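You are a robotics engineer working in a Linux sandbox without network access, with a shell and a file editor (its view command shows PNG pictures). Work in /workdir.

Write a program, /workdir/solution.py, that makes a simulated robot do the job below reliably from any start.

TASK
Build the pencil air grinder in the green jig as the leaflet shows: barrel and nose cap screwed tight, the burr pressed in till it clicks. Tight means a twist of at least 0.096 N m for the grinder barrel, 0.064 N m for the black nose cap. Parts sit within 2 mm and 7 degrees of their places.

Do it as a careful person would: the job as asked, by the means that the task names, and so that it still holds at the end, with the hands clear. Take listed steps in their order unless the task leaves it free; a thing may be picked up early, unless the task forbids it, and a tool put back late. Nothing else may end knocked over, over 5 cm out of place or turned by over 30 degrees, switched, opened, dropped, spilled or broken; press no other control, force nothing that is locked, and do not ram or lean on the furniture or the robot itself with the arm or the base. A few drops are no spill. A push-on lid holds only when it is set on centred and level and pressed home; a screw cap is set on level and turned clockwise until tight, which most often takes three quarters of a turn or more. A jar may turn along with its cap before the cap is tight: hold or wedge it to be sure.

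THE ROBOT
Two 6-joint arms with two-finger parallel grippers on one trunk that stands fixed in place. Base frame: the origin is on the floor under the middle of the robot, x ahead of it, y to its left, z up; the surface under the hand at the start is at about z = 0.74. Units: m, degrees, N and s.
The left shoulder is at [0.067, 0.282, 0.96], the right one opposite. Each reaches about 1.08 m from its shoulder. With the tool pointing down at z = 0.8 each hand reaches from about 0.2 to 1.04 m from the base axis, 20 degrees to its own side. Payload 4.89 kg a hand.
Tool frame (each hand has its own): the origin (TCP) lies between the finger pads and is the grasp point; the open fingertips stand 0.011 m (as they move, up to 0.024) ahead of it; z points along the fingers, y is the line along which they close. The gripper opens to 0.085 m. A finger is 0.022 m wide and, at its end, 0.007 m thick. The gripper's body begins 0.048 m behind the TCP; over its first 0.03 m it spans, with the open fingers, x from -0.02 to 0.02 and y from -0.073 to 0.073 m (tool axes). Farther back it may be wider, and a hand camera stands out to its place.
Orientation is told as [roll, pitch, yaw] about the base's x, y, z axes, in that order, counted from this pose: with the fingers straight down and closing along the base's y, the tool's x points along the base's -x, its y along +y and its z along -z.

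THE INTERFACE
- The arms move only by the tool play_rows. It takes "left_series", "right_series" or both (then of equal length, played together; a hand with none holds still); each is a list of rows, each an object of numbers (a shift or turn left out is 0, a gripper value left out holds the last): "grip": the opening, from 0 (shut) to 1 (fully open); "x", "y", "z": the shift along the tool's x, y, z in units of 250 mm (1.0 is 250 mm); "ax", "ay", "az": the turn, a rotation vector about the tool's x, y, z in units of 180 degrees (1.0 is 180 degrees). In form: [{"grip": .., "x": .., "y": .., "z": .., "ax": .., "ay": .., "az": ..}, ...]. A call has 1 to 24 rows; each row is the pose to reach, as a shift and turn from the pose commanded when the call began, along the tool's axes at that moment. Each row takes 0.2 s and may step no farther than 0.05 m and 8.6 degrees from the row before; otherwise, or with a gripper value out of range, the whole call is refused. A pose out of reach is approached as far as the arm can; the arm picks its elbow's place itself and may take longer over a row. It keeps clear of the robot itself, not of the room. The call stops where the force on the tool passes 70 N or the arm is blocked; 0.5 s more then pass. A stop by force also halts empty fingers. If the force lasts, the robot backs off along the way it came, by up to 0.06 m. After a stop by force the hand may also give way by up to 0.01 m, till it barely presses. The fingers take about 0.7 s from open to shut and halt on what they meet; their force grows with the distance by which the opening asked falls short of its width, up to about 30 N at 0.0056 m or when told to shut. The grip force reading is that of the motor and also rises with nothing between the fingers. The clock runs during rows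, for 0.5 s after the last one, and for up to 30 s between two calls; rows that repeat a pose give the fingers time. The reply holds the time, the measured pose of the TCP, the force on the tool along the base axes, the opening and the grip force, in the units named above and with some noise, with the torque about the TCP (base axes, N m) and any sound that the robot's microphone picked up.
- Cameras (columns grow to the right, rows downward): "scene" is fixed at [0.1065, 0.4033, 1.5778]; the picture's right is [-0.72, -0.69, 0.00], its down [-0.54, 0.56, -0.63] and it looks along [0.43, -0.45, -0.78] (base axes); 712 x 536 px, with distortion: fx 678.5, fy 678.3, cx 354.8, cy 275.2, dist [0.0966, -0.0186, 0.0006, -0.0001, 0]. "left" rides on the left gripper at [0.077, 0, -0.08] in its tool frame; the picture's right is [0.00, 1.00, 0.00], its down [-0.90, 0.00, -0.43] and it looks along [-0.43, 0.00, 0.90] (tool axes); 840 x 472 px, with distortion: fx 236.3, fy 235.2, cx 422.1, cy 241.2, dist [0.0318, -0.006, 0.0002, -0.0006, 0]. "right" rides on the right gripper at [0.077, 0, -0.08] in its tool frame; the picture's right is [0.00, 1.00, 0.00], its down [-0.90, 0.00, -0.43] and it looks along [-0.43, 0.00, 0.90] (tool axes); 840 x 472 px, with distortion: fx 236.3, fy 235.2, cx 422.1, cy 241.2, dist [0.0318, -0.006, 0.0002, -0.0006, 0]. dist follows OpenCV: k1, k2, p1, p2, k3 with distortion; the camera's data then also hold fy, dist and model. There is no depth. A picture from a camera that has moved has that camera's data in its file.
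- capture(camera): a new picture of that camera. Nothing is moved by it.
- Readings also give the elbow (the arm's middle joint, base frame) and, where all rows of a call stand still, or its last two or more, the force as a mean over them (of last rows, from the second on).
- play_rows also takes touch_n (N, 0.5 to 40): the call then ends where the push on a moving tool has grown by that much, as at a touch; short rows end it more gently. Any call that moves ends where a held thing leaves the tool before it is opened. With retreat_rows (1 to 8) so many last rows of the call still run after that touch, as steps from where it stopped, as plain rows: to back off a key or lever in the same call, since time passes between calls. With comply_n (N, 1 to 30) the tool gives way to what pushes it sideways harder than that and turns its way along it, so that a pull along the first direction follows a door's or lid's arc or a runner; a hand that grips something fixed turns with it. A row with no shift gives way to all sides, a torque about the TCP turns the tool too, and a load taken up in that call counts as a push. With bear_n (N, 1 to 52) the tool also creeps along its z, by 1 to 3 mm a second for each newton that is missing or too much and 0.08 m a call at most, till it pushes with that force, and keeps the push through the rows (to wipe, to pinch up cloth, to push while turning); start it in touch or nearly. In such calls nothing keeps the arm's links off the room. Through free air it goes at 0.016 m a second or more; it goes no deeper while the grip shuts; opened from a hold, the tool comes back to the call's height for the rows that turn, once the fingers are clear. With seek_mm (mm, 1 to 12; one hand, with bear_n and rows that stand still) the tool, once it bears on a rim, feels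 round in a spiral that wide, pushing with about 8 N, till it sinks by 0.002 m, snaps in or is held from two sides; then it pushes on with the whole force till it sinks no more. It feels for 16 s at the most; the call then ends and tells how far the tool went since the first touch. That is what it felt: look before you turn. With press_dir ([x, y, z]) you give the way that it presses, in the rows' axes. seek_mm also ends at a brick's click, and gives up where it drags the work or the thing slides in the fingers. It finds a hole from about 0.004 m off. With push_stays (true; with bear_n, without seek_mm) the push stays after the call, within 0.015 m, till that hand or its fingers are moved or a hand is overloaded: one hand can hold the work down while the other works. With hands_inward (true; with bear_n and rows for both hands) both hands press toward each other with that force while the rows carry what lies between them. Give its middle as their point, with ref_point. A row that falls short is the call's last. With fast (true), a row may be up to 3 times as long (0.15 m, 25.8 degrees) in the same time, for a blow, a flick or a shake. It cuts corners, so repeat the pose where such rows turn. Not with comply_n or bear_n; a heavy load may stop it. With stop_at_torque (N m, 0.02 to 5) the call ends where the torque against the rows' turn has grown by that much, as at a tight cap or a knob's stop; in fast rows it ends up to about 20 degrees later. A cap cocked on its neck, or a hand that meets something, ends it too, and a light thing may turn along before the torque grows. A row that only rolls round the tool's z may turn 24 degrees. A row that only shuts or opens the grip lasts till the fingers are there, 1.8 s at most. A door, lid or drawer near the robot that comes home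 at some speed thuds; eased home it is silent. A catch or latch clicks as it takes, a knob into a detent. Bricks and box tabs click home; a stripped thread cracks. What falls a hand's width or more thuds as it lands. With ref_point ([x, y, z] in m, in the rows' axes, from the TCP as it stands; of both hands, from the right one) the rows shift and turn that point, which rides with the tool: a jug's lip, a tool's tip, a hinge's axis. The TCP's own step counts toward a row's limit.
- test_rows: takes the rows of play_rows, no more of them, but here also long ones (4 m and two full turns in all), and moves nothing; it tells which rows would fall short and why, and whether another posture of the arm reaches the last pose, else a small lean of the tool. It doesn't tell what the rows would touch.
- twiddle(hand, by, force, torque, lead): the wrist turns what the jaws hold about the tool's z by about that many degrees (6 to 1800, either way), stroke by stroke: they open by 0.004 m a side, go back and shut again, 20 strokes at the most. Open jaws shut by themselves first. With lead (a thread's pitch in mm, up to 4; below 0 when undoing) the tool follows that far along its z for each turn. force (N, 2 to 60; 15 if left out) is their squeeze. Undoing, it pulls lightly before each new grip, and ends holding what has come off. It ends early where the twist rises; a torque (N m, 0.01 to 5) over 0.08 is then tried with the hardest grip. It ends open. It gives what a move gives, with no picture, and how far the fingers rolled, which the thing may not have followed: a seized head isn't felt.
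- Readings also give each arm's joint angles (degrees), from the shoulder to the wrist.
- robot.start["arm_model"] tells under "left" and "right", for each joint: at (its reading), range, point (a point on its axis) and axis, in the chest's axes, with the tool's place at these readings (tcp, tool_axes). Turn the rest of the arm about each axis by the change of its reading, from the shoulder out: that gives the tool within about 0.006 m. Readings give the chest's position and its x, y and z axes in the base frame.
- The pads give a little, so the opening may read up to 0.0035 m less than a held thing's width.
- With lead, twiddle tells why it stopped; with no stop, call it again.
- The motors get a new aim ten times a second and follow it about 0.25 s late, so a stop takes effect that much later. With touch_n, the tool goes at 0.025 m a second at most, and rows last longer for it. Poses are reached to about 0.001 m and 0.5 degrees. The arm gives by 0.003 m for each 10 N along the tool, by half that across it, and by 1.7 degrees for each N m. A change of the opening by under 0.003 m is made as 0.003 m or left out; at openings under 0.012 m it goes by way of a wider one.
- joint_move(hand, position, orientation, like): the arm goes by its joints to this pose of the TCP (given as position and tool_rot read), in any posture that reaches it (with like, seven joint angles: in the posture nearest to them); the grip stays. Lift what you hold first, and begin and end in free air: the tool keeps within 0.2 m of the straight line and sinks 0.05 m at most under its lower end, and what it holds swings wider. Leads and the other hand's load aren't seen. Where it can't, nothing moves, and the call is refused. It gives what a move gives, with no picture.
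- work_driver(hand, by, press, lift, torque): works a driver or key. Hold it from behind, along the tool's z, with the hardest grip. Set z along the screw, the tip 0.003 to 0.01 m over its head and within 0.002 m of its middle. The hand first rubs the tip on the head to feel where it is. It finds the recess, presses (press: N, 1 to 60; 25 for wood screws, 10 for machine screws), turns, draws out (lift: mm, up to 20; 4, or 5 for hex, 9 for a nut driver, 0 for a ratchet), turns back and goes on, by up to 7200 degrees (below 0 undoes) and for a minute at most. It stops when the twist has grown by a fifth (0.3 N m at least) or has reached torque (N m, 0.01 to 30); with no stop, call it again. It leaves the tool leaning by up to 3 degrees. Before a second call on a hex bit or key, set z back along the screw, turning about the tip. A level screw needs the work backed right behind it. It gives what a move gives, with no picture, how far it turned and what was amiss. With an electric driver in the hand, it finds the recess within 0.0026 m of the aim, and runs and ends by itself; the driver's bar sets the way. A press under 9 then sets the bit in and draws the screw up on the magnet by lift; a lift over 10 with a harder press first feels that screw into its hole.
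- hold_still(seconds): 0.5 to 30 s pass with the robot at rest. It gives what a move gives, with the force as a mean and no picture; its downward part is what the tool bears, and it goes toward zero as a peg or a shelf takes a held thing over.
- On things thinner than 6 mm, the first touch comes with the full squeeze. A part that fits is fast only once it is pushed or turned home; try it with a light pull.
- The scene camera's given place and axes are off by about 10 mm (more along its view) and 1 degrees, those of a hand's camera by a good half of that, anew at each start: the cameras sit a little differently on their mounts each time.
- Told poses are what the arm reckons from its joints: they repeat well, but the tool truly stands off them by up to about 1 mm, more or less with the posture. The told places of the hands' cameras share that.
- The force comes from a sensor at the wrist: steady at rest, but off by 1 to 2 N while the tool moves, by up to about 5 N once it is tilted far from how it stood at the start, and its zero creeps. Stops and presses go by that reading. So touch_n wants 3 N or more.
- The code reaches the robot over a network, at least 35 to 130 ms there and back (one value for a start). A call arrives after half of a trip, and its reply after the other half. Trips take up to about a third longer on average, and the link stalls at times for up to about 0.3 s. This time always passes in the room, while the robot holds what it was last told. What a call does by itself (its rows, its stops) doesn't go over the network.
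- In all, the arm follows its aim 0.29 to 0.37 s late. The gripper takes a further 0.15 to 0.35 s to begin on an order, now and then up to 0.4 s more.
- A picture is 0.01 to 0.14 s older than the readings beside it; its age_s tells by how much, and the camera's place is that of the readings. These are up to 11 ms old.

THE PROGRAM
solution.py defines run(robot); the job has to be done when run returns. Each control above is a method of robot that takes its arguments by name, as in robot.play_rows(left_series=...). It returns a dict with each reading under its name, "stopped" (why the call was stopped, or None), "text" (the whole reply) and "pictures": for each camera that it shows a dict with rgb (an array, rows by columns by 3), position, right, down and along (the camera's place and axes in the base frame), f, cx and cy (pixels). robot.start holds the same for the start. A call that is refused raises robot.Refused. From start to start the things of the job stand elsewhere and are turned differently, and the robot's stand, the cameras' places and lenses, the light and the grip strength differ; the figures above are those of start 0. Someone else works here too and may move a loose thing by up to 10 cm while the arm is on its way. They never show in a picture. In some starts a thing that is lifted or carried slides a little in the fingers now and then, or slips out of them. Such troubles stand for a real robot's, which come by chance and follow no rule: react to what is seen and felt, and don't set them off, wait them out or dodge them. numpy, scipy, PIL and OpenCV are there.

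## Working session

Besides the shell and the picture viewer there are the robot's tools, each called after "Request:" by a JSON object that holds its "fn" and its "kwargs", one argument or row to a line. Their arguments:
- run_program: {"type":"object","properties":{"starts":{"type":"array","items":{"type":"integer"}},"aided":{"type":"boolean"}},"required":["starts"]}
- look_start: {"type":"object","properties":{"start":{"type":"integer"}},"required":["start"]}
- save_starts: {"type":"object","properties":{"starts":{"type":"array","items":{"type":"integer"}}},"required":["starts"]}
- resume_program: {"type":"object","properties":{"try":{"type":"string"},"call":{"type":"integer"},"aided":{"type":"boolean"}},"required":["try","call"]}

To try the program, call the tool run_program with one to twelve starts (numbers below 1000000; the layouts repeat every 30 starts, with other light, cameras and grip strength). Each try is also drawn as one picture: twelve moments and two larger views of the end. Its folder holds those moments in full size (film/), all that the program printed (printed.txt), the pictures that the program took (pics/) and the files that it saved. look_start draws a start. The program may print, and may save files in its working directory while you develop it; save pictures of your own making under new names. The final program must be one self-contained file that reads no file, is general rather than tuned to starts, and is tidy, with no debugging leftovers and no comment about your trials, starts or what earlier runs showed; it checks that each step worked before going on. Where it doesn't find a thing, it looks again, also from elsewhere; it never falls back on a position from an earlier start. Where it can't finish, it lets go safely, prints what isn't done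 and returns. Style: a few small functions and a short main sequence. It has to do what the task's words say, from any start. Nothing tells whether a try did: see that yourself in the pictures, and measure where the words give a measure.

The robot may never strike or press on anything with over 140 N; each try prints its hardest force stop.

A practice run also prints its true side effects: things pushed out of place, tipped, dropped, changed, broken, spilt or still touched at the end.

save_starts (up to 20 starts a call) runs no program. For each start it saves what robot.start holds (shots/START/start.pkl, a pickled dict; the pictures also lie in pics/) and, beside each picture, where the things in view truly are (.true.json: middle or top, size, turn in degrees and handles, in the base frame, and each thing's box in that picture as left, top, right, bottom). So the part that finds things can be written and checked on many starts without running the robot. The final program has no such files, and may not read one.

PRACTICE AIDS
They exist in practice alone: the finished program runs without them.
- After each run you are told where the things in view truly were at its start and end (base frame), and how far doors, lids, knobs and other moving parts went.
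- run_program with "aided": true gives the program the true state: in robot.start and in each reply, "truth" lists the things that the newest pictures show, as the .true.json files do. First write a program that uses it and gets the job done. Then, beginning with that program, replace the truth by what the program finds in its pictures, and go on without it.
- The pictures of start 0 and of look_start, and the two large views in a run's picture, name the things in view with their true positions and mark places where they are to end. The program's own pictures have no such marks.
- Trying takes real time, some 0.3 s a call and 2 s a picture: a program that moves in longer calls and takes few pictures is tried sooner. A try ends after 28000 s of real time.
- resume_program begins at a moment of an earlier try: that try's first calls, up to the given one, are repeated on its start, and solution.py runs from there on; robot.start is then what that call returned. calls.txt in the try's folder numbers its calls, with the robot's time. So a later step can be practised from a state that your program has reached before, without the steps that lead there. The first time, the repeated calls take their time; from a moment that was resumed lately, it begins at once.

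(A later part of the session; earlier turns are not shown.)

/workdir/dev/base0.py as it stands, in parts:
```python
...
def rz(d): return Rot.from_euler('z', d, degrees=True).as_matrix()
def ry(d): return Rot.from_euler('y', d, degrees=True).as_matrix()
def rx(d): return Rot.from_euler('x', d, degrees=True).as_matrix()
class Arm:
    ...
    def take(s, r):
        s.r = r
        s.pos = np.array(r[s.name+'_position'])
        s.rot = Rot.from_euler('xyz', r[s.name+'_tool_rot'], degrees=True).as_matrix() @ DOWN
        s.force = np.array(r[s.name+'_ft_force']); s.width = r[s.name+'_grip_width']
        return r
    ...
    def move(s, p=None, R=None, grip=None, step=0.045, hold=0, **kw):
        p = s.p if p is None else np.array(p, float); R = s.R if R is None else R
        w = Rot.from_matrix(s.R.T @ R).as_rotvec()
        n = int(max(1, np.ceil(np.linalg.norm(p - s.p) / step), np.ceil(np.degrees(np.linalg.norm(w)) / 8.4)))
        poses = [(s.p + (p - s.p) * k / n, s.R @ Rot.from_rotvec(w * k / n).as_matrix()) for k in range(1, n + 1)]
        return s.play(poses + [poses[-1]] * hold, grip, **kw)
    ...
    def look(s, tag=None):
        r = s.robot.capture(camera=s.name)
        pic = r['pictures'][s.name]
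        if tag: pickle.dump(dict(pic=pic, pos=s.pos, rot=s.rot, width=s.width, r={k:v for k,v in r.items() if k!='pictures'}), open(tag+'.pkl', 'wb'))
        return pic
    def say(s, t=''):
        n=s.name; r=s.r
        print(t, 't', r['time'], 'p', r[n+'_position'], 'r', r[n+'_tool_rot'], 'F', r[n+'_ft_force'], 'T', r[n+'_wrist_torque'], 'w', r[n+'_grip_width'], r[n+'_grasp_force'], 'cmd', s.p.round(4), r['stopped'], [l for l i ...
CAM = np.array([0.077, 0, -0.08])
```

View /workdir/pics/a.png

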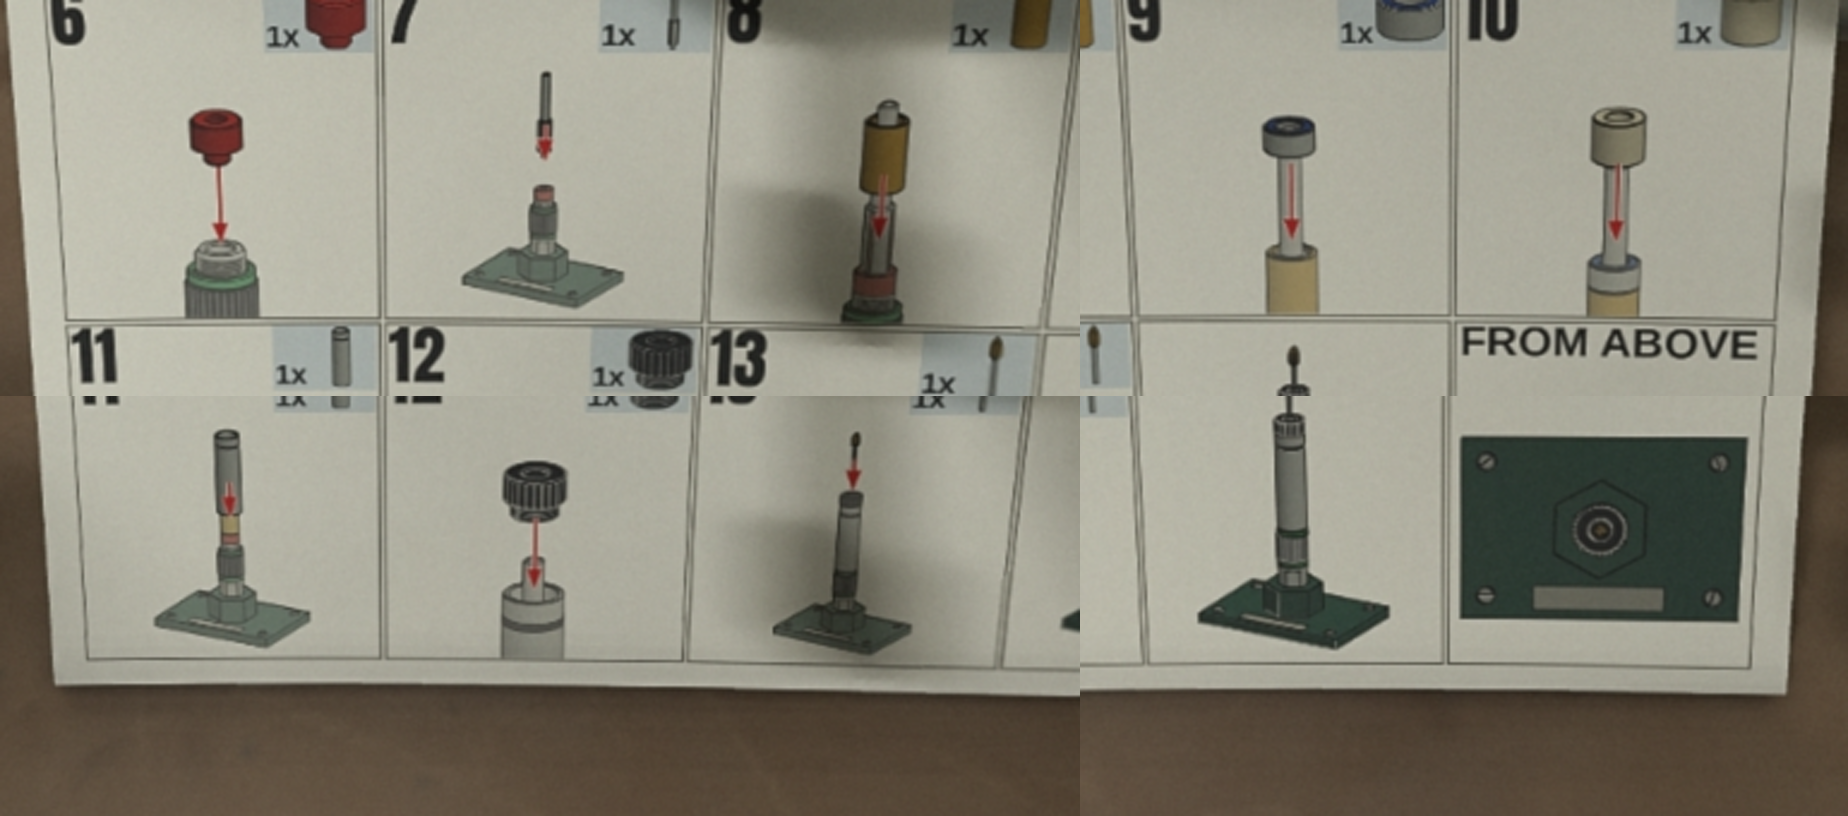

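View /workdir/pics/b.png

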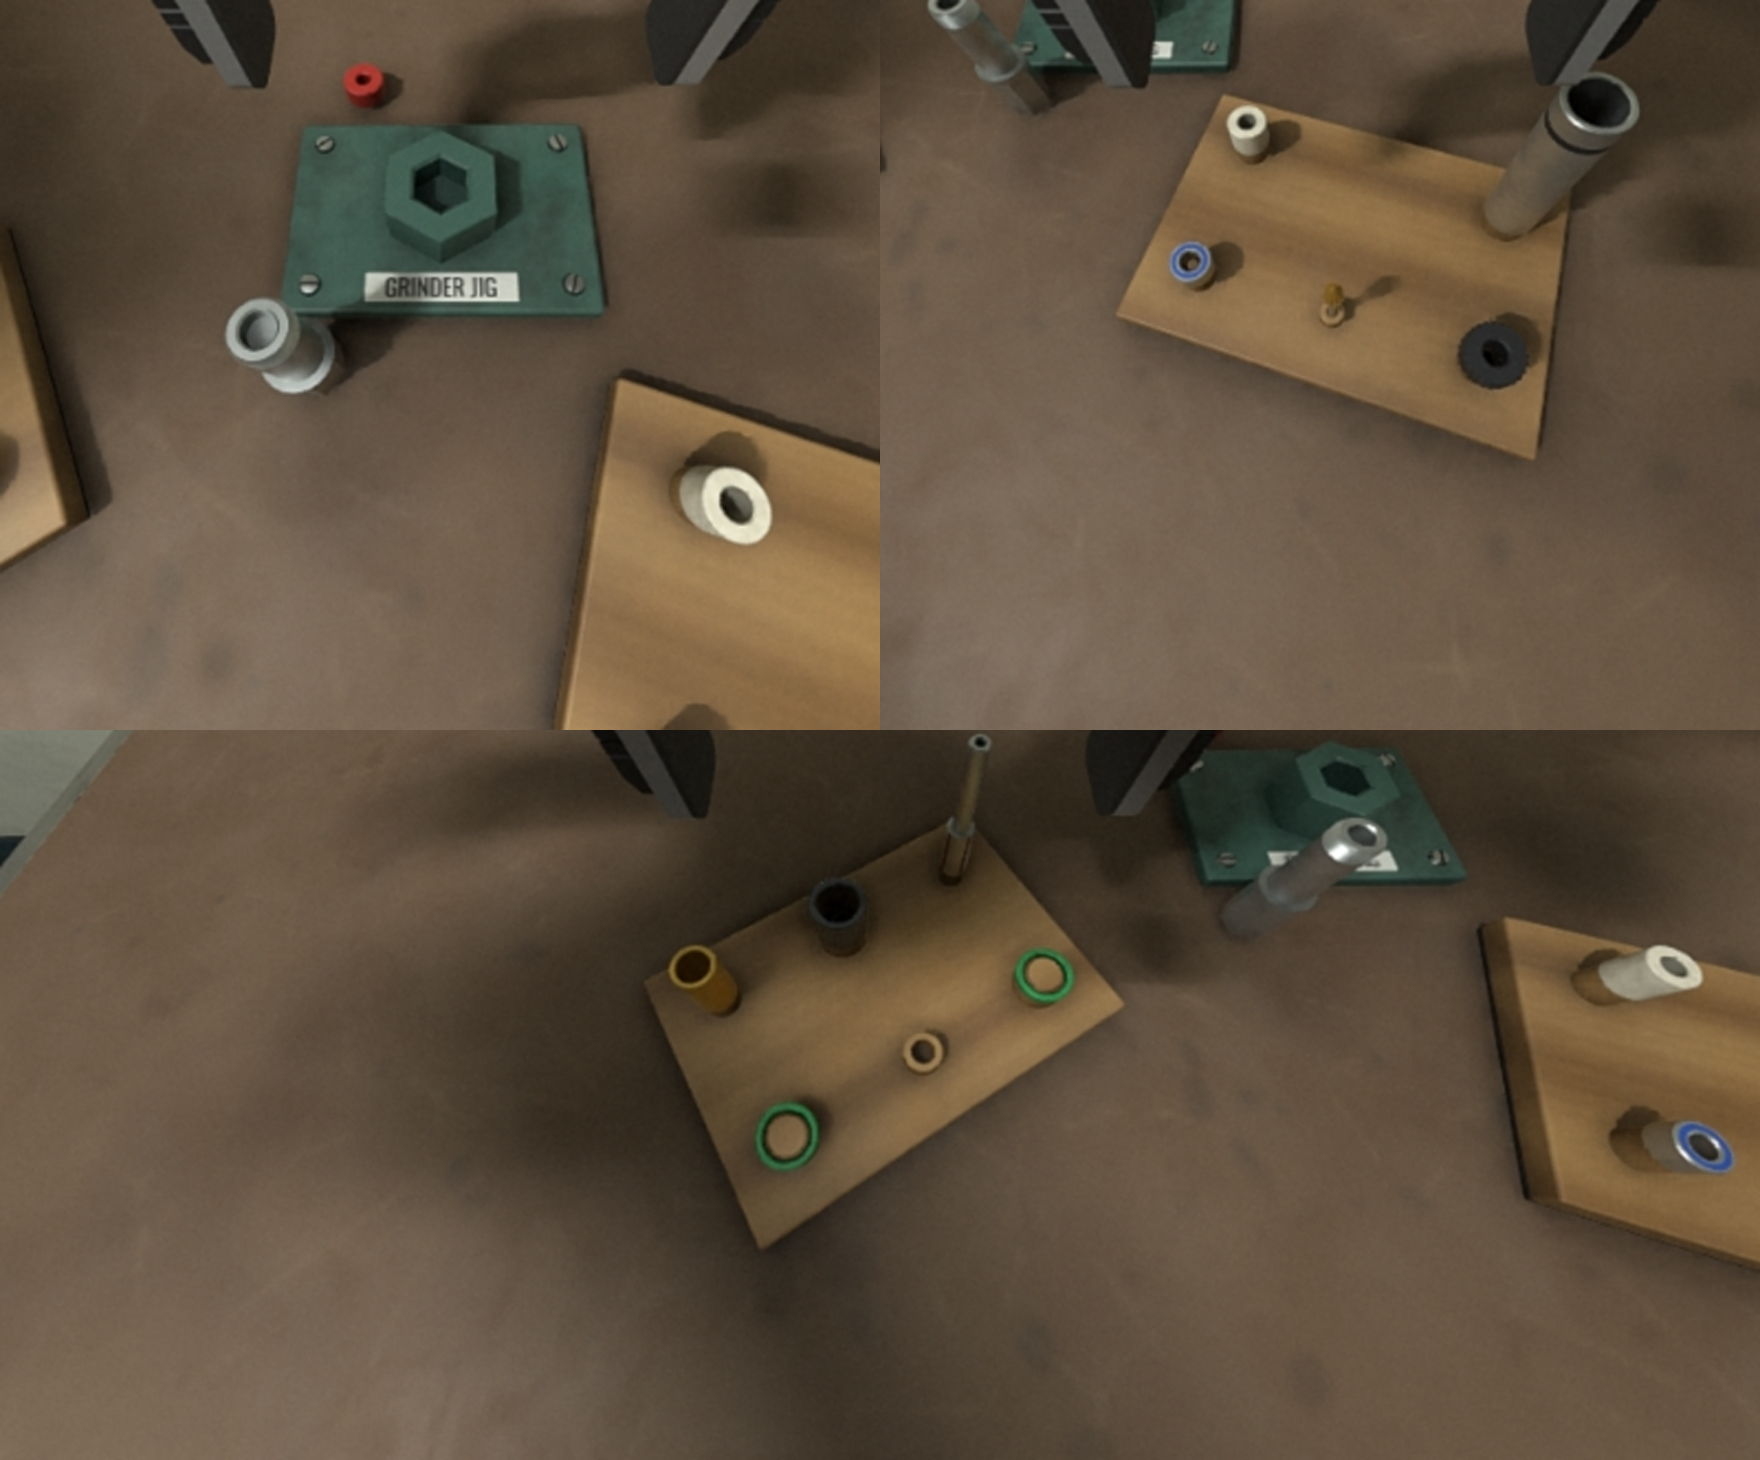

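```bash
cd /workdir; python3 - <<'E'
import pickle,numpy as np,cv2
from scipy.spatial.transform import Rotation as Rot
DOWN=np.diag([-1.,1,-1])
np.set_printoptions(precision=5,suppress=True)
for h in ['left','right']:
    o=[]
    for s in range(30):
        d=pickle.load(open(f'shots/{s}/start.pkl','rb')); p=d['pictures'][h]
        R=np.array(d['arm_model'][h]['tool_axes']).T
        R=Rot.from_euler('xyz',d[h+'_tool_rot'],degrees=True).as_matrix()@DOWN
        C=np.array([p['right'],p['down'],p['along']]).T
        o.append(np.r_[R.T@(p['position']-d[h+'_position']),(R.T@C).T.ravel(),p['f'],p['fy'],p['cx'],p['cy'],p['dist']])
    print(np.mean(o,0),np.std(o,0),sep='\n')
p=pickle.load(open('runs/004_start0/jig.pkl','rb'))['pic']
def ray(p,u,v):
    K=np.array([[p['f'],0,p['cx']],[0,p['fy'],p['cy']],[0,0,1]])
    x,y=cv2.undistortPoints(np.array([[[u,v]]],float),K,p['dist'])[0,0]
    return p['right']*x+p['down']*y+p['along']
for (a,b,z) in [(441,185,.766),(306,126,.748),(581,125,.748),(603,312,.748),(280,312,.748),(441,132,.766),(495,153,.766),(497,208,.766),(441,237,.766),(364,272,.748),(519,302,.748)]:
    u=839-(220+a/2.2); v=471-(140+b/2.2); r=ray(p,u,v); print(p['position']+r*(z-p['position'][2])/r[2])
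E
cat > dev/e2.py <<'E'
def run(robot):
    import time
    t0=time.time()
    A = Arm(robot, 'right'); L = Arm(robot, 'left')
    J = np.array([0.605, 0.015, 0.76])
    def view(A, tgt, yaw, elev, dist, tag, off=0, roll=0):
        # elev: angle of the line of sight from vertical; off: extra tool pitch
        R = rz(yaw) @ rx(roll) @ ry(-(elev - 25.5 + off)) @ DOWN
        d = rz(yaw) @ rx(roll) @ np.array([np.sin(np.radians(elev)), 0, -np.cos(np.radians(elev))])
        A.move(np.array(tgt) - d * dist - R @ CAM, R, hold=3); A.say(tag); A.look(tag)
    L.move([0.45, 0.5, 1.06])
    for A_, nm in ((A, 'r'), (L, 'l')):
        k = 0
        for yaw, elev, dist, roll in [(0, 25, .26, 0), (0, 25, .18, 0), (-80, 25, .18, 0), (-40, 25, .18, 0), (40, 25, .18, 0), (80, 25, .18, 0), (0, 0, .18, 0), (0, 50, .18, 0), (0, 25, .19, 25), (0, 25, .19, -25)]:
            view(A_, J, yaw, elev, dist, f'j{nm}{k}', roll=roll); k += 1
        A_.move([0.5, 0.0, 0.95], DOWN)
        if nm == 'r':
            for i in range(4):
                A.take(robot.hold_still(seconds=0.5)); A.say('settle')
            for d in (0.0003, 0.0003, -0.0003, -0.001, 0.003):
                A.move(A.p + d); A.say('small')
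            A.move([0.45, -0.4, 1.0])
    print(time.time()-t0)
E
cat dev/base0.py dev/e2.py > solution.py
```

```text
[  0.07693  -0.00007  -0.08057  -0.00001   1.        0.00007  -0.90273
   0.00003  -0.43021  -0.43021  -0.00006   0.90273 236.3     235.2
 422.1     241.2       0.0318   -0.006     0.0002   -0.0006    0.     ]
[0.00042 0.0004  0.00065 0.00091 0.      0.00087 0.00033 0.00097 0.0007
 0.0007  0.00079 0.00033 0.      0.      0.      0.      0.      0.
 0.      0.      0.     ]
[  0.07696  -0.00003  -0.08033   0.00009   1.       -0.00021  -0.90277
  -0.00001  -0.43011  -0.43011   0.00025   0.90277 236.3     235.2
 422.1     241.2       0.0318   -0.006     0.0002   -0.0006    0.     ]
[0.00036 0.00033 0.00017 0.00089 0.      0.00089 0.00033 0.001   0.00069
 0.00069 0.00077 0.00033 0.      0.      0.      0.      0.      0.
 0.      0.      0.     ]
[0.60213 0.01739 0.766  ]
[0.63724 0.06992 0.748  ]
[ 0.63783 -0.03789  0.748  ]
[ 0.56403 -0.03618  0.748  ]
[0.56383 0.07063 0.748  ]
[0.623   0.01729 0.766  ]
[ 0.6145  -0.00116  0.766  ]
[ 0.59372 -0.00079  0.766  ]
[0.58355 0.01749 0.766  ]
[0.57759 0.0437  0.748  ]
[ 0.56726 -0.00873  0.748  ]
```

Request:
{"fn": "run_program", "kwargs": {
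  "starts": [0]
}}

```text
start 0: the program ran to its end; ended at 73 s after 53 calls; force stops 0; side effects: none; picture: runs/005_start0/film.png
truly, at the start (base frame, m): inlet stem middle [0.544, 0.066, 0.772], turned -69.0 degrees; green seal middle [0.452, 0.257, 0.763], turned -58.0 degrees; ribbed throttle sleeve middle [0.532, 0.241, 0.771], turned -58.0 degrees; green seal middle [0.51, 0.163, 0.763], turned -58.0 degrees; red end plate middle [0.653, 0.056, 0.747], turned -12.0 degrees; vaned rotor middle [0.561, 0.194, 0.793], turned -58.0 degrees; brass liner middle [0.503, 0.288, 0.775], turned -58.0 degrees; blue-sealed bearing middle [0.451, -0.027, 0.765], turned -108.0 degrees; white silencer middle [0.508, -0.046, 0.768], turned -108.0 degrees; grinder barrel middle [0.475, -0.15, 0.797], turned -108.0 degrees; black nose cap middle [0.417, -0.132, 0.769], turned -108.0 degrees; golden burr middle [0.435, -0.079, 0.772], turned -108.0 degrees; right parts board middle [0.463, -0.089, 0.752], turned -108.0 degrees; left parts board middle [0.506, 0.225, 0.752], turned -58.0 degrees; leaflet middle [0.854, -0.045, 0.873], turned -86.0 degrees
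truly, at the end (base frame, m): inlet stem middle [0.544, 0.066, 0.772], turned -69.0 degrees; ribbed throttle sleeve middle [0.532, 0.241, 0.771], turned -58.0 degrees; green seal middle [0.51, 0.163, 0.763], turned -58.0 degrees; red end plate middle [0.653, 0.056, 0.747], turned -12.0 degrees; vaned rotor middle [0.561, 0.194, 0.793], turned -58.0 degrees; brass liner middle [0.503, 0.288, 0.775], turned -58.0 degrees; blue-sealed bearing middle [0.451, -0.027, 0.765], turned -108.0 degrees; white silencer middle [0.508, -0.046, 0.768], turned -108.0 degrees; grinder barrel middle [0.475, -0.15, 0.797], turned -108.0 degrees; black nose cap middle [0.417, -0.132, 0.769], turned -108.0 degrees; golden burr middle [0.435, -0.079, 0.772], turned -108.0 degrees; right parts board middle [0.463, -0.089, 0.752], turned -108.0 degrees; left parts board middle [0.506, 0.225, 0.752], turned -58.0 degrees; leaflet middle [0.854, -0.045, 0.873], turned -86.0 degrees
 -0.1, 0.2] T [0.03, 0.04, 0.01] w 0.0851 0.1 cmd [ 4.993e-01 -7.000e-04  9.493e-01] None ["right joints allow a turn about the tool's z of: [140.0, -200.0]"]
small t 39.9 p [0.5021, 0.0022, 0.9525] r [0.0, 0.1, 0.0] F [0.2, -0.5, -0.1] T [0.06, 0.02, 0.01] w 0.0851 0.1 cmd [0.5023 0.0023 0.9523] None ["right joints allow a turn about the tool's z of: [140.0, -200.0]"]
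jl0 t 46.4 p [0.5712, 0.0148, 0.9151] r [0.1, 0.5, 0.0] F [0.4, 0.2, 0.0] T [-0.03, 0.06, -0.01] w 0.0851 0.1 cmd [0.5714 0.015  0.915 ] None ["left joints allow a turn about the tool's z of: [200.0, -140.0]"]
jl1 t 48.2 p [0.6052, 0.0151, 0.8425] r [0.1, 0.5, 0.0] F [-0.7, 0.8, 0.6] T [-0.11, -0.1, -0.01] w 0.0851 0.0 cmd [0.6052 0.015  0.8425] None ["left joints allow a turn about the tool's z of: [200.0, -150.0]"]
jl2 t 51.7 p [0.605, 0.015, 0.8426] r [0.0, 0.5, -79.9] F [-0.7, 0.5, 0.7] T [-0.06, -0.1, -0.01] w 0.0851 0.1 cmd [0.605  0.0148 0.8425] None ["left joints allow a turn about the tool's z of: [120.0, -230.0]"]
jl3 t 54.1 p [0.605, 0.015, 0.8427] r [0.0, 0.5, -40.2] F [0.5, 0.2, 0.1] T [-0.03, 0.07, 0.0] w 0.0851 0.0 cmd [0.6052 0.0149 0.8425] None ["left joints allow a turn about the tool's z of: [160.0, -190.0]"]
jl4 t 57.6 p [0.6049, 0.0151, 0.8426] r [0.1, 0.5, 39.8] F [-0.6, 1.0, 0.1] T [-0.13, -0.08, 0.0] w 0.0851 0.1 cmd [0.6052 0.0151 0.8425] None ["left joints allow a turn about the tool's z of: [240.0, -110.0]"]
jl5 t 60.0 p [0.6049, 0.0152, 0.8425] r [0.2, 0.5, 80.0] F [0.5, 1.1, -0.4] T [-0.16, 0.07, 0.0] w 0.0851 0.1 cmd [0.605  0.0152 0.8425] None ["left joints allow a turn about the tool's z of: [280.0, -70.0]"]
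jl6 t 63.6 p [0.6397, 0.0149, 0.835] r [0.0, 25.3, -0.2] F [0.5, 1.1, 2.1] T [-0.07, -0.06, 0.05] w 0.0851 0.0 cmd [0.6401 0.015  0.8346] None ["left joints allow a turn about the tool's z of: [190.0, -150.0]"]
jl7 t 66.3 p [0.5704, 0.0149, 0.8346] r [0.1, -24.7, -0.3] F [-0.2, 0.1, -0.5] T [-0.07, -0.07, 0.0] w 0.0851 0.1 cmd [0.5704 0.015  0.8348] None ["left joints allow a turn about the tool's z of: [200.0, -140.0]"]
jl8 t 68.7 p [0.6007, -0.0233, 0.8429] r [25.0, 0.4, 0.3] F [0.2, 0.6, -1.6] T [0.04, 0.04, -0.03] w 0.0851 0.1 cmd [ 0.601  -0.0237  0.843 ] None ["left joints allow a turn about the tool's z of: [210.0, -130.0]"]
jl9 t 71.4 p [0.6011, 0.0536, 0.8435] r [-25.0, 0.6, -0.2] F [0.5, 0.5, 1.8] T [0.03, 0.03, 0.01] w 0.0851 0.0 cmd [0.601  0.0537 0.843 ] None ["left joints allow a turn about the tool's z of: [190.0, -160.0]"]
82.5731463432312
```

```bash
cd /workdir; grep -E "settle|small" runs/005_start0/printed.txt | cut -c1-175; python3 - <<'E'
import pickle,numpy as np,cv2
np.set_printoptions(precision=5,suppress=True)
for h in 'rl':
    o=[]
    for k in range(10):
        d=pickle.load(open(f'runs/005_start0/j{h}{k}.pkl','rb')); p=d['pic']; R=d['rot']
        C=np.array([p['right'],p['down'],p['along']]).T
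        o.append(np.r_[R.T@(p['position']-d['pos']),(R.T@C).T.ravel()])
    print(np.mean(o,0),np.std(o,0),sep='\n')
ims=[]
for t in ['r1','r2','r6','r7','l8','l5']:
    p=pickle.load(open(f'runs/005_start0/j{t}.pkl','rb'))['pic']
    ims.append(cv2.resize(p['rgb'][150:330,330:515,::-1][::-1,::-1],None,fx=3,fy=3,interpolation=cv2.INTER_CUBIC))
cv2.imwrite('pics/a.png',np.vstack([np.hstack(ims[:3]),np.hstack(ims[3:])]))
E
```

```text
settle t 32.0 p [0.4998, -0.0003, 0.9497] r [0.0, 0.0, 0.0] F [0.3, -0.1, -0.1] T [0.0, 0.03, -0.01] w 0.0851 0.0 cmd [0.5  0.   0.95] None []
settle t 33.1 p [0.4998, -0.0003, 0.9497] r [0.0, 0.1, 0.0] F [0.4, 0.0, 0.0] T [0.0, 0.05, 0.0] w 0.0851 0.0 cmd [0.5  0.   0.95] None []
settle t 34.2 p [0.4998, -0.0003, 0.9497] r [0.0, 0.1, 0.0] F [0.3, 0.0, 0.0] T [0.0, 0.05, 0.0] w 0.0851 0.0 cmd [0.5  0.   0.95] None []
settle t 35.3 p [0.4998, -0.0003, 0.9497] r [0.0, 0.0, 0.0] F [0.2, 0.1, -0.1] T [-0.01, 0.03, 0.0] w 0.0851 0.1 cmd [0.5  0.   0.95] None []
small t 36.2 p [0.5004, 0.0006, 0.9507] r [0.0, 0.1, 0.0] F [0.1, -0.1, -0.1] T [0.01, 0.01, 0.0] w 0.0851 0.0 cmd [5.003e-01 3.000e-04 9.503e-01] None ["right joints allow a 
small t 37.1 p [0.5004, 0.0006, 0.9506] r [0.0, 0.1, 0.0] F [0.0, -0.3, 0.0] T [0.03, 0.0, 0.0] w 0.0851 0.0 cmd [5.006e-01 6.000e-04 9.506e-01] None ["right joints allow a tu
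small t 38.1 p [0.5004, 0.0006, 0.9506] r [0.0, 0.0, 0.0] F [0.2, -0.2, 0.1] T [0.03, 0.04, 0.0] w 0.0851 0.0 cmd [5.003e-01 3.000e-04 9.503e-01] None ["right joints allow a t
small t 39.0 p [0.499, -0.0009, 0.95] r [0.0, 0.0, 0.0] F [0.3, -0.1, 0.2] T [0.03, 0.04, 0.01] w 0.0851 0.1 cmd [ 4.993e-01 -7.000e-04  9.493e-01] None ["right joints allow a
small t 39.9 p [0.5021, 0.0022, 0.9525] r [0.0, 0.1, 0.0] F [0.2, -0.5, -0.1] T [0.06, 0.02, 0.01] w 0.0851 0.1 cmd [0.5023 0.0023 0.9523] None ["right joints allow a turn abo
[ 0.07658 -0.00025 -0.08037  0.00143  1.00002  0.00048 -0.90249  0.00149
 -0.43072 -0.43072  0.0002   0.90248]
[0.00031 0.00035 0.00023 0.0006  0.00003 0.00072 0.00016 0.00059 0.00037
 0.00036 0.00074 0.00015]
[ 0.07702 -0.00048 -0.08068  0.0013   1.       0.00027 -0.90235  0.00128
 -0.43102 -0.43099  0.00035  0.90236]
[0.00032 0.00035 0.00021 0.00047 0.00003 0.00052 0.00026 0.00042 0.00061
 0.00061 0.00051 0.00028]
```

View /workdir/pics/a.png

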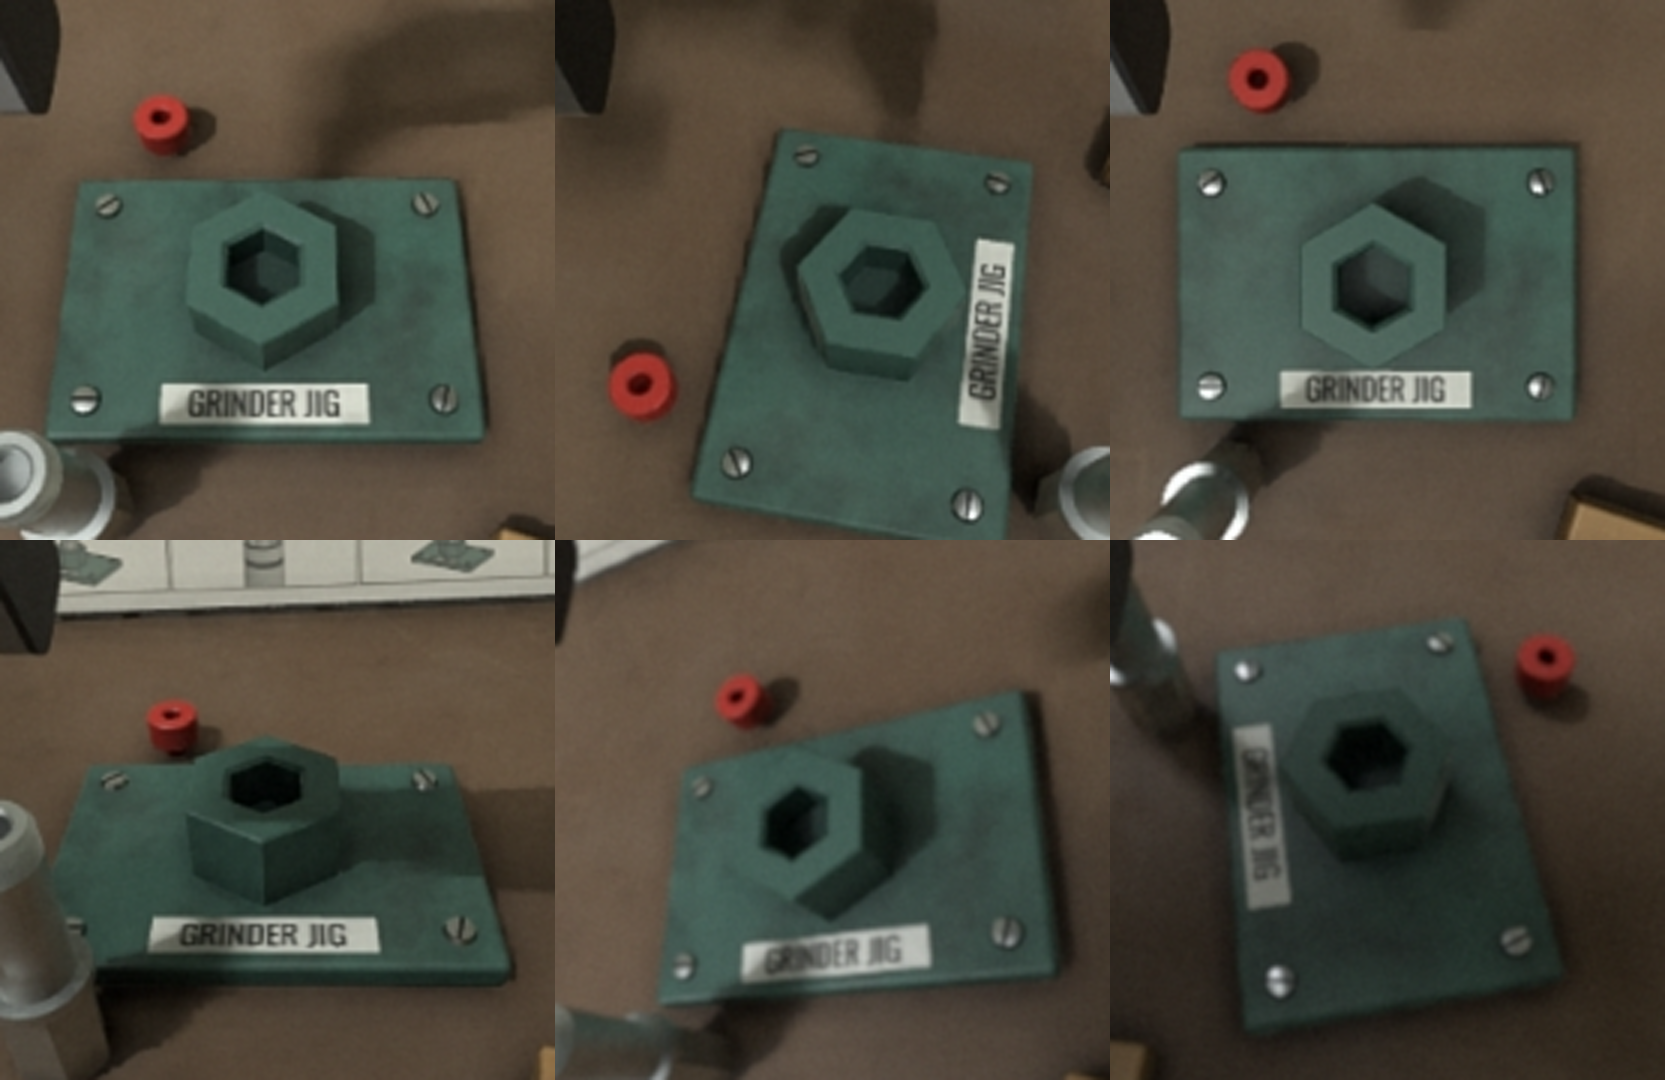

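```bash
cd /workdir; cat > dev/vis0.py <<'E'
import numpy as np, cv2, pickle
from scipy.spatial.transform import Rotation as Rot
from scipy.optimize import least_squares
from scipy.ndimage import map_coordinates
np.set_printoptions(precision=3,suppress=True,linewidth=160)
def rz(d): return Rot.from_euler('z', d, degrees=True).as_matrix()
class View:
    def __init__(s,pic):
        s.pic=pic; s.img=np.sqrt(pic['rgb'].astype(np.float32)+8)*16
        s.p0=np.array(pic['position']); s.C0=Rot.from_matrix(np.array([pic['right'],pic['down'],pic['along']]).T).as_matrix()
        s.set(np.zeros(6))
    def set(s,m):
        s.p=s.p0+s.C0@m[:3]/1000; s.C=s.C0@Rot.from_rotvec(np.radians(m[3:6])).as_matrix(); s.k=1+(m[6]/100 if len(m)>6 else 0)
    def proj(s,P):
        q=(P-s.p)@s.C; x=q[...,0]/q[...,2]; y=q[...,1]/q[...,2]; k1,k2,p1,p2,k3=s.pic['dist']; r=x*x+y*y
        g=1+k1*r+k2*r*r
        return np.stack([s.k*s.pic['f']*(x*g+2*p1*x*y+p2*(r+2*x*x))+s.pic['cx'],s.k*s.pic['fy']*(y*g+p1*(r+2*y*y)+2*p2*x*y)+s.pic['cy']],-1)
    def sample(s,uv):
        return np.stack([map_coordinates(s.img[...,c],[uv[...,1],uv[...,0]],order=1,mode='nearest') for c in range(3)],-1)
    def edges(s,P,T,rng):
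        u=s.proj(P); t=s.proj(P+T*1e-4)-u; t/=np.linalg.norm(t,axis=1)[:,None]; n=np.c_[-t[:,1],t[:,0]]
        o=np.arange(-rng-1.5,rng+1.51,0.25)
        pr=sum(s.sample(u[:,None]+n[:,None]*o[None,:,None]+t[:,None]*k) for k in(-1,0,1))/3
        from scipy.ndimage import gaussian_filter1d
        g=np.linalg.norm(gaussian_filter1d(pr,2.5,axis=1,order=1,mode='nearest'),axis=2)*4
        w=g*np.exp(-0.5*(o/rng)**2); w[:,1:-1]*=(g[:,1:-1]>=g[:,2:])&(g[:,1:-1]>=g[:,:-2]); w[:,:6]=0;w[:,-6:]=0
        i=w.argmax(1).clip(1,len(o)-2); a=np.arange(len(i))
        d=(g[a,i-1]-g[a,i+1])/(2*(g[a,i-1]-2*g[a,i]+g[a,i+1])-1e-9)
        return u+n*(o[i]+0.25*d.clip(-1,1))[:,None],n,np.clip((w[a,i]-2)/6,0,1)
def poly(V,step=0.002):
    P=[];T=[]
    for a,b in zip(V,np.roll(V,-1,0)):
        L=np.linalg.norm(b-a); k=np.linspace(0.002/L,1-0.002/L,max(2,int(L/step)))
        P.append(a+k[:,None]*(b-a)); T.append(np.tile((b-a)/L,(len(k),1)))
    return np.vstack(P),np.vstack(T)
def draw(v,Ps,c,half,f=5):
    u=v.proj(np.array(c)); x0,y0=(u-half).astype(int)
    M=np.array([[f,0,-x0*f],[0,f,-y0*f]],float)
    im=cv2.warpAffine(v.pic['rgb'][...,::-1].copy(),M,(2*half*f,2*half*f),flags=cv2.INTER_CUBIC)
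    for P in Ps:
        for q in v.proj(P): cv2.circle(im,(int((q[0]-x0)*f+.5),int((q[1]-y0)*f+.5)),1,(0,255,255),-1)
    return im
E
cat > dev/fitjig.py <<'E'
from vis0 import *
import re
def polyn(V,ns):
    P=[];T=[]
    for a,b,n in zip(V,np.roll(V,-1,0),ns):
        L=np.linalg.norm(b-a); k=np.linspace(0.002/L,1-0.002/L,n)
        P.append(a+k[:,None]*(b-a)); T.append(np.tile((b-a)/L,(len(k),1)))
    return np.vstack(P),np.vstack(T)
def model(g):
    a,b,h1,ro,h2,ri,l0,l1,lw,sx,sy,sr,sh=g/1000
    hexa=lambda r,z:np.array([[r/.866*np.cos(t),r/.866*np.sin(t),z] for t in np.radians(np.arange(6)*60)])
    L=[polyn(np.array([[a,b,h1],[-a,b,h1],[-a,-b,h1],[a,-b,h1]]),[16,24]*2),polyn(hexa(ro,h2),[8]*6),polyn(hexa(ri,h2),[6]*6),polyn(np.array([[-l0,lw,h1],[-l1,lw,h1],[-l1,-lw,h1],[-l0,-lw,h1]]),[5,20]*2)]
    t=np.radians(np.arange(12)*30)
    for i in(-1,1):
        for j in(-1,1): L.append((np.c_[i*sx+sr*np.cos(t),j*sy+sr*np.sin(t),0*t+sh+h1],np.c_[-np.sin(t),np.cos(t),0*t]))
    return np.vstack([l[0] for l in L]),np.vstack([l[1] for l in L])
ims=[]
for h in 'rl':
    D=[pickle.load(open(f'../runs/005_start0/j{h}{k}.pkl','rb')) for k in range(10)]
    V=[View(d['pic']) for d in D]
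    x=np.r_[np.zeros(7),602,17,740,0,37.5,55,8,19,28,9.5,25,35,26,28,44,3.8,1]
    def pts(x):
        g=x[11:].copy(); g[2]=8
        P,T=model(g); R=rz(x[10]); return P@R.T+x[7:10]/1000,T@R.T
    for it,rng in enumerate([14,12,10,8,6,5,4,3,3,2,2,1.5,1.5]):
        P,T=pts(x); E=[]
        for v in V: v.set(x[:7]); E.append(v.edges(P,T,rng))
        free=np.r_[0:3,7:11] if it<3 else np.r_[0:6,7:11] if it<6 else np.r_[0:13,14:len(x)]
        def res(y):
            z=x.copy(); z[free]=y; P,_=pts(z); o=[]
            for v,(e,n,w) in zip(V,E): v.set(z[:7]); o.append(((v.proj(P)-e)*n).sum(1)*w)
            return np.concatenate(o)
        r=least_squares(res,x[free],loss='cauchy',f_scale=rng/5); x[free]=r.x
    print(h,x[:7],x[7:11],x[11:],np.median(np.abs(r.fun)),sep='\n')
    P,T=pts(x)
    txt=open('../runs/005_start0/printed.txt').read()
    for k,(v,d) in enumerate(zip(V,D)):
        v.set(x[:7]); e,n,w=v.edges(P,T,1.5)
        r=least_squares(lambda y:((v.proj(P-y/1000)-e)*n).sum(1)*w,np.zeros(3),loss='cauchy',f_scale=.3)
        cmd=np.array(re.search(f'j{h}{k} .*cmd \[(.*?)\]',txt).group(1).split(),float)
        Cn=np.array([[0,1,0],[-.9026,0,-.4305],[-.4305,0,.9026]]).T
        tp=v.p0-v.C0@Cn.T@np.array([.077,0,-.0803])
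        print(k,'true-cam',r.x,' read-cam',(d['pos']-tp)*1000,' cmd-cam',(cmd-tp)*1000, 'rot',np.degrees(Rot.from_matrix(d['rot']@(v.C0@Cn.T).T).as_rotvec()))
    ims.append(np.hstack([draw(V[k],[P],x[7:10]/1000,90,3) for k in(1,7,9)]))
cv2.imwrite('../pics/a.png',np.vstack(ims))
E
cd dev; python3 fitjig.py
```

```text
r
[ 4.339 -1.957 -3.784  0.04   0.845  0.249 -1.967]
[598.304  24.732 740.298   0.005]
[38.16  55.539  8.    18.213 29.537  8.986 24.158 34.801 26.811 28.668 46.093  3.065  1.801]
0.23999675963272388
0 true-cam [-0.082 -0.072  0.123]  read-cam [-0.463  0.11   0.095]  cmd-cam [-0.263  0.11   0.295] rot [-0.01   0.005 -0.112]
1 true-cam [ 0.253  0.117 -0.148]  read-cam [-0.47   0.39  -0.011]  cmd-cam [-0.27   0.69   0.489] rot [-0.01   0.011 -0.127]
2 true-cam [-0.008 -0.024  0.059]  read-cam [-0.703  0.305 -0.06 ]  cmd-cam [-0.803  0.205  0.14 ] rot [ 0.05  -0.011 -0.048]
3 true-cam [-0.034 -0.117  0.292]  read-cam [-0.607  0.276 -0.027]  cmd-cam [-0.407  0.276  0.273] rot [ 0.011  0.02  -0.102]
4 true-cam [ 0.004 -0.044 -0.297]  read-cam [-0.639  0.176 -0.121]  cmd-cam [-0.339  0.376  0.179] rot [-0.012  0.045 -0.047]
5 true-cam [ 0.186 -0.146  0.598]  read-cam [-0.48   0.364  0.043]  cmd-cam [-0.38   0.864  0.343] rot [ 0.016  0.055 -0.092]
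6 true-cam [-0.     0.095  0.244]  read-cam [-0.39   0.348 -0.592]  cmd-cam [-0.59   0.648 -0.192] rot [ 0.052 -0.004 -0.141]
7 true-cam [-0.188 -0.17   0.043]  read-cam [-0.819  0.044 -0.191]  cmd-cam [-0.519  0.144 -0.191] rot [ 0.018 -0.028 -0.104]
8 true-cam [-0.172  0.009  0.458]  read-cam [-0.751  0.104 -0.017]  cmd-cam [-0.751  0.204  0.183] rot [ 0.083  0.065 -0.053]
9 true-cam [-0.043 -0.212 -0.449]  read-cam [-0.647  0.393 -0.423]  cmd-cam [-0.247  0.593 -0.323] rot [ 0.028  0.008 -0.015]
l
[ 1.437 -1.042  5.97  -0.265  0.672 -0.355 -1.485]
[597.649  24.255 740.532   0.176]
[38.294 55.618  8.    18.184 29.727  8.832 23.977 34.984 26.94  28.75  45.954  3.275  2.012]
0.22733297772091446
0 true-cam [-0.102 -0.034  0.033]  read-cam [-0.002  0.636 -0.43 ]  cmd-cam [ 0.198  0.836 -0.53 ] rot [ 0.03   0.075 -0.05 ]
1 true-cam [ 0.016  0.193 -0.047]  read-cam [-0.07   0.73  -0.499]  cmd-cam [-0.07   0.63  -0.499] rot [ 0.026  0.051 -0.05 ]
2 true-cam [-0.021 -0.145 -0.166]  read-cam [-0.227  0.556 -0.593]  cmd-cam [-0.227  0.356 -0.693] rot [ 0.044  0.02  -0.09 ]
3 true-cam [-0.003 -0.035 -0.243]  read-cam [-0.22   0.61  -0.612]  cmd-cam [-0.02   0.51  -0.812] rot [ 0.018  0.065 -0.061]
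4 true-cam [-0.057  0.012 -0.155]  read-cam [ 0.01   0.338 -0.573]  cmd-cam [ 0.31   0.338 -0.673] rot [-0.005  0.037 -0.106]
5 true-cam [ 0.187  0.075 -0.143]  read-cam [ 0.304  0.603 -0.445]  cmd-cam [ 0.404  0.603 -0.445] rot [-0.003  0.044 -0.029]
6 true-cam [ 0.014 -0.116  0.577]  read-cam [-0.053  0.6   -0.313]  cmd-cam [ 0.347  0.7   -0.713] rot [ 0.026  0.03  -0.114]
7 true-cam [-0.156  0.044  0.134]  read-cam [ 0.013  0.575 -0.163]  cmd-cam [0.013 0.675 0.037] rot [ 0.054 -0.033 -0.092]
8 true-cam [ 0.042 -0.323  0.64 ]  read-cam [ 0.136  0.5   -0.414]  cmd-cam [ 0.436  0.1   -0.314] rot [-0.018  0.012 -0.105]
9 true-cam [ 0.08  -0.201 -0.361]  read-cam [-0.129  0.878 -0.38 ]  cmd-cam [-0.229  0.978 -0.88 ] rot [-0.002  0.046 -0.092]/workdir/dev/fitjig.py:40: SyntaxWarning: invalid escape sequence '\['
  cmd=np.array(re.search(f'j{h}{k} .*cmd \[(.*?)\]',txt).group(1).split(),float)
```

View /workdir/pics/a.png

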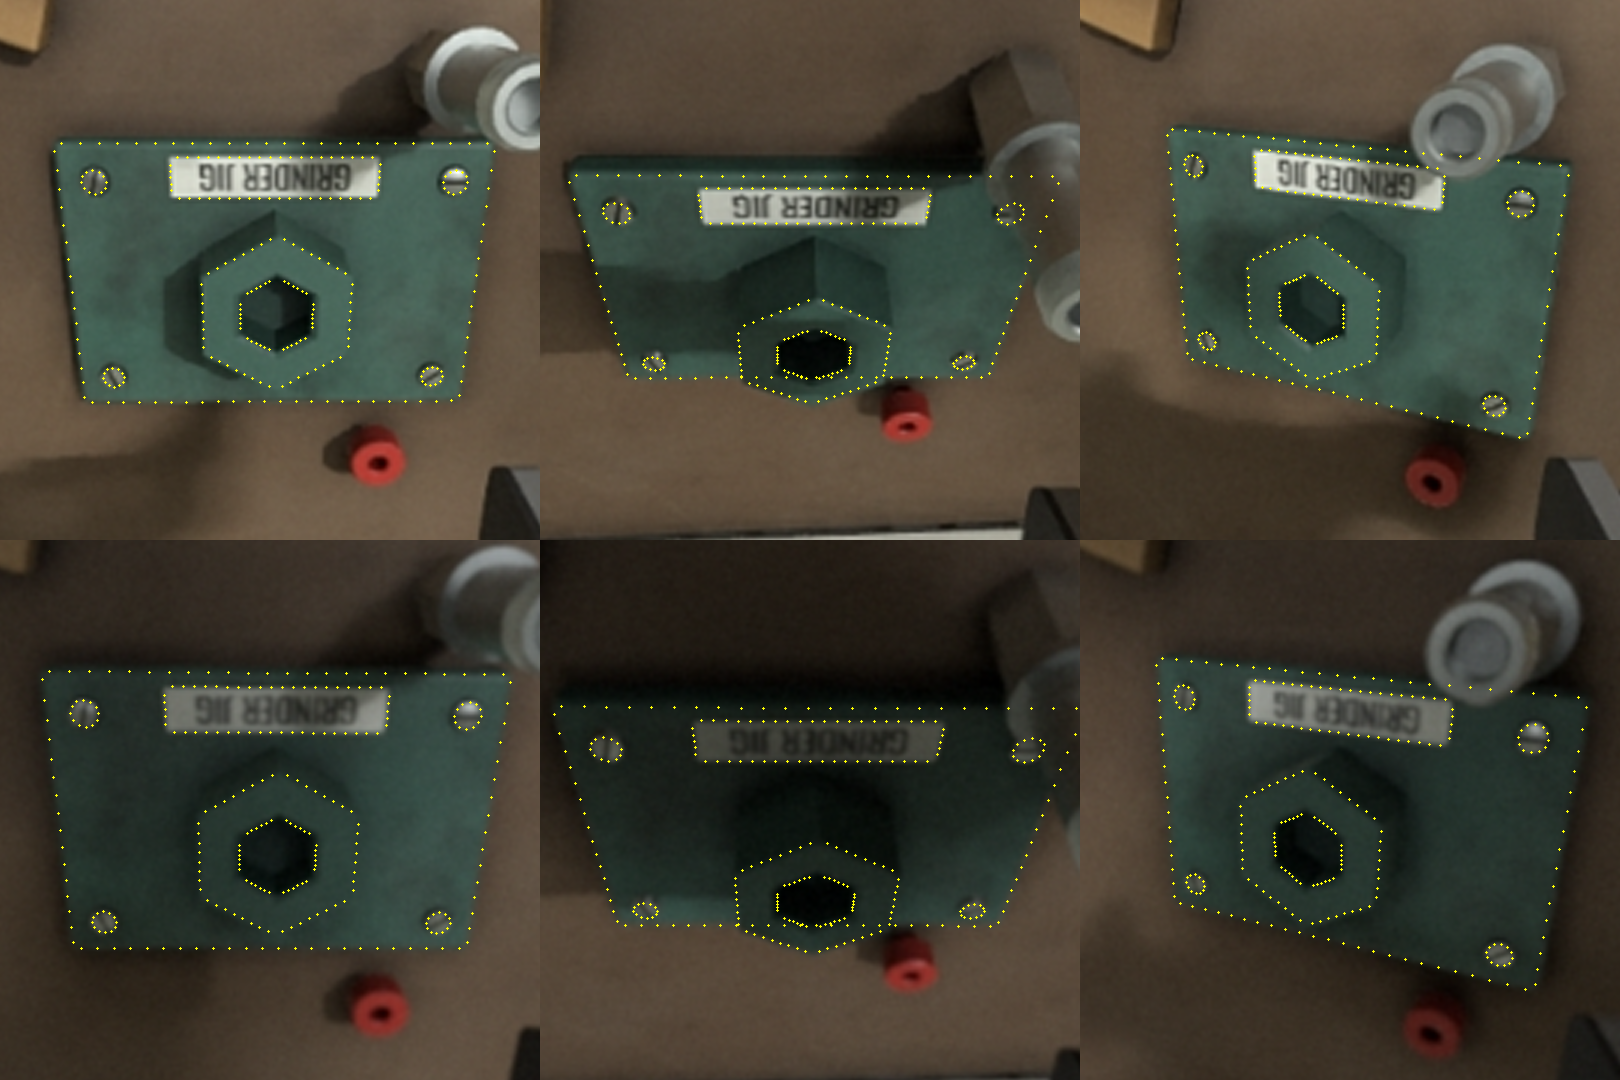

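```bash
cd /workdir/dev; cat > ba.py <<'E'
from vis0 import *
for h,m0 in (('r',[4.3,-2,-3.8,0,.8,.25]),('l',[1.4,-1,6,-.26,.67,-.35])):
    fs=[f'../runs/005_start0/j{h}{k}.pkl' for k in range(10)]+([f'../runs/004_start0/leaf{k}.pkl' for k in range(6)] if h=='r' else [])
    pics=[pickle.load(open(f,'rb'))['pic'] for f in fs]+[pickle.load(open('../shots/0/start.pkl','rb'))['pictures'][h]]
    V=[View(p) for p in pics]
    sift=cv2.SIFT_create(contrastThreshold=0.015,enable_precise_upscale=True)
    F=[sift.detectAndCompute(cv2.cvtColor(p['rgb'],cv2.COLOR_RGB2GRAY),None) for p in pics]
    M=[]
    for i in range(len(V)):
        for j in range(i):
            ms=[a for a,b in cv2.BFMatcher().knnMatch(F[i][1],F[j][1],k=2) if a.distance<.7*b.distance]
            a=np.array([F[i][0][m.queryIdx].pt for m in ms]); b=np.array([F[j][0][m.trainIdx].pt for m in ms])
            if len(a)<3: continue
            k=np.linalg.norm(a-b,axis=1)>3
            if k.sum()>2: M.append([i,j,a[k],b[k]])
    def rays(v,u,x):
        p=v.pic;K=np.array([[p['f']*v.k,0,p['cx']+x[7]],[0,p['fy']*v.k,p['cy']+x[8]],[0,0,1]])
        q=cv2.undistortPointsIter(u[:,None],K,p['dist'],None,None,(3,30,1e-9))[:,0]; q=np.c_[q,np.ones(len(q))]@v.C.T
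        return q/np.linalg.norm(q,axis=1)[:,None]
    def res(x,split=False):
        for v in V: v.set(x[:7])
        o=[]
        for i,j,a,b in M:
            ra,rb=rays(V[i],a,x),rays(V[j],b,x); t=V[i].p-V[j].p; t/=np.linalg.norm(t)
            na,nb=np.cross(t,ra),np.cross(t,rb)
            o.append((na*rb).sum(1)/np.sqrt((na**2).sum(1)+(nb**2).sum(1))*236)
        return o if split else np.concatenate(o)
    x=np.r_[m0,0,0,0]
    M=[[i,j,a[abs(r)<3],b[abs(r)<3]] for (i,j,a,b),r in zip(M,res(x,True)) if (abs(r)<3).sum()>1]
    for n in (6,7,9):
        r=least_squares(lambda y:res(np.r_[y,np.zeros(9-n)]),x[:n],loss='cauchy',f_scale=.2)
        print(h,n,r.x,len(r.fun),np.median(abs(r.fun)))
E
python3 ba.py
```

```text
Traceback (most recent call last):
  File "/workdir/dev/ba.py", line 4, in <module>
    pics=[pickle.load(open(f,'rb'))['pic'] for f in fs]+[pickle.load(open('../shots/0/start.pkl','rb'))['pictures'][h]]
                                                         ~~~~~~~~~~~~~~~~~~~~~~~~~~~~~~~~~~~~~~~~~~~~~~~~~~~~~~~~~~^^^
KeyError: 'r'
```

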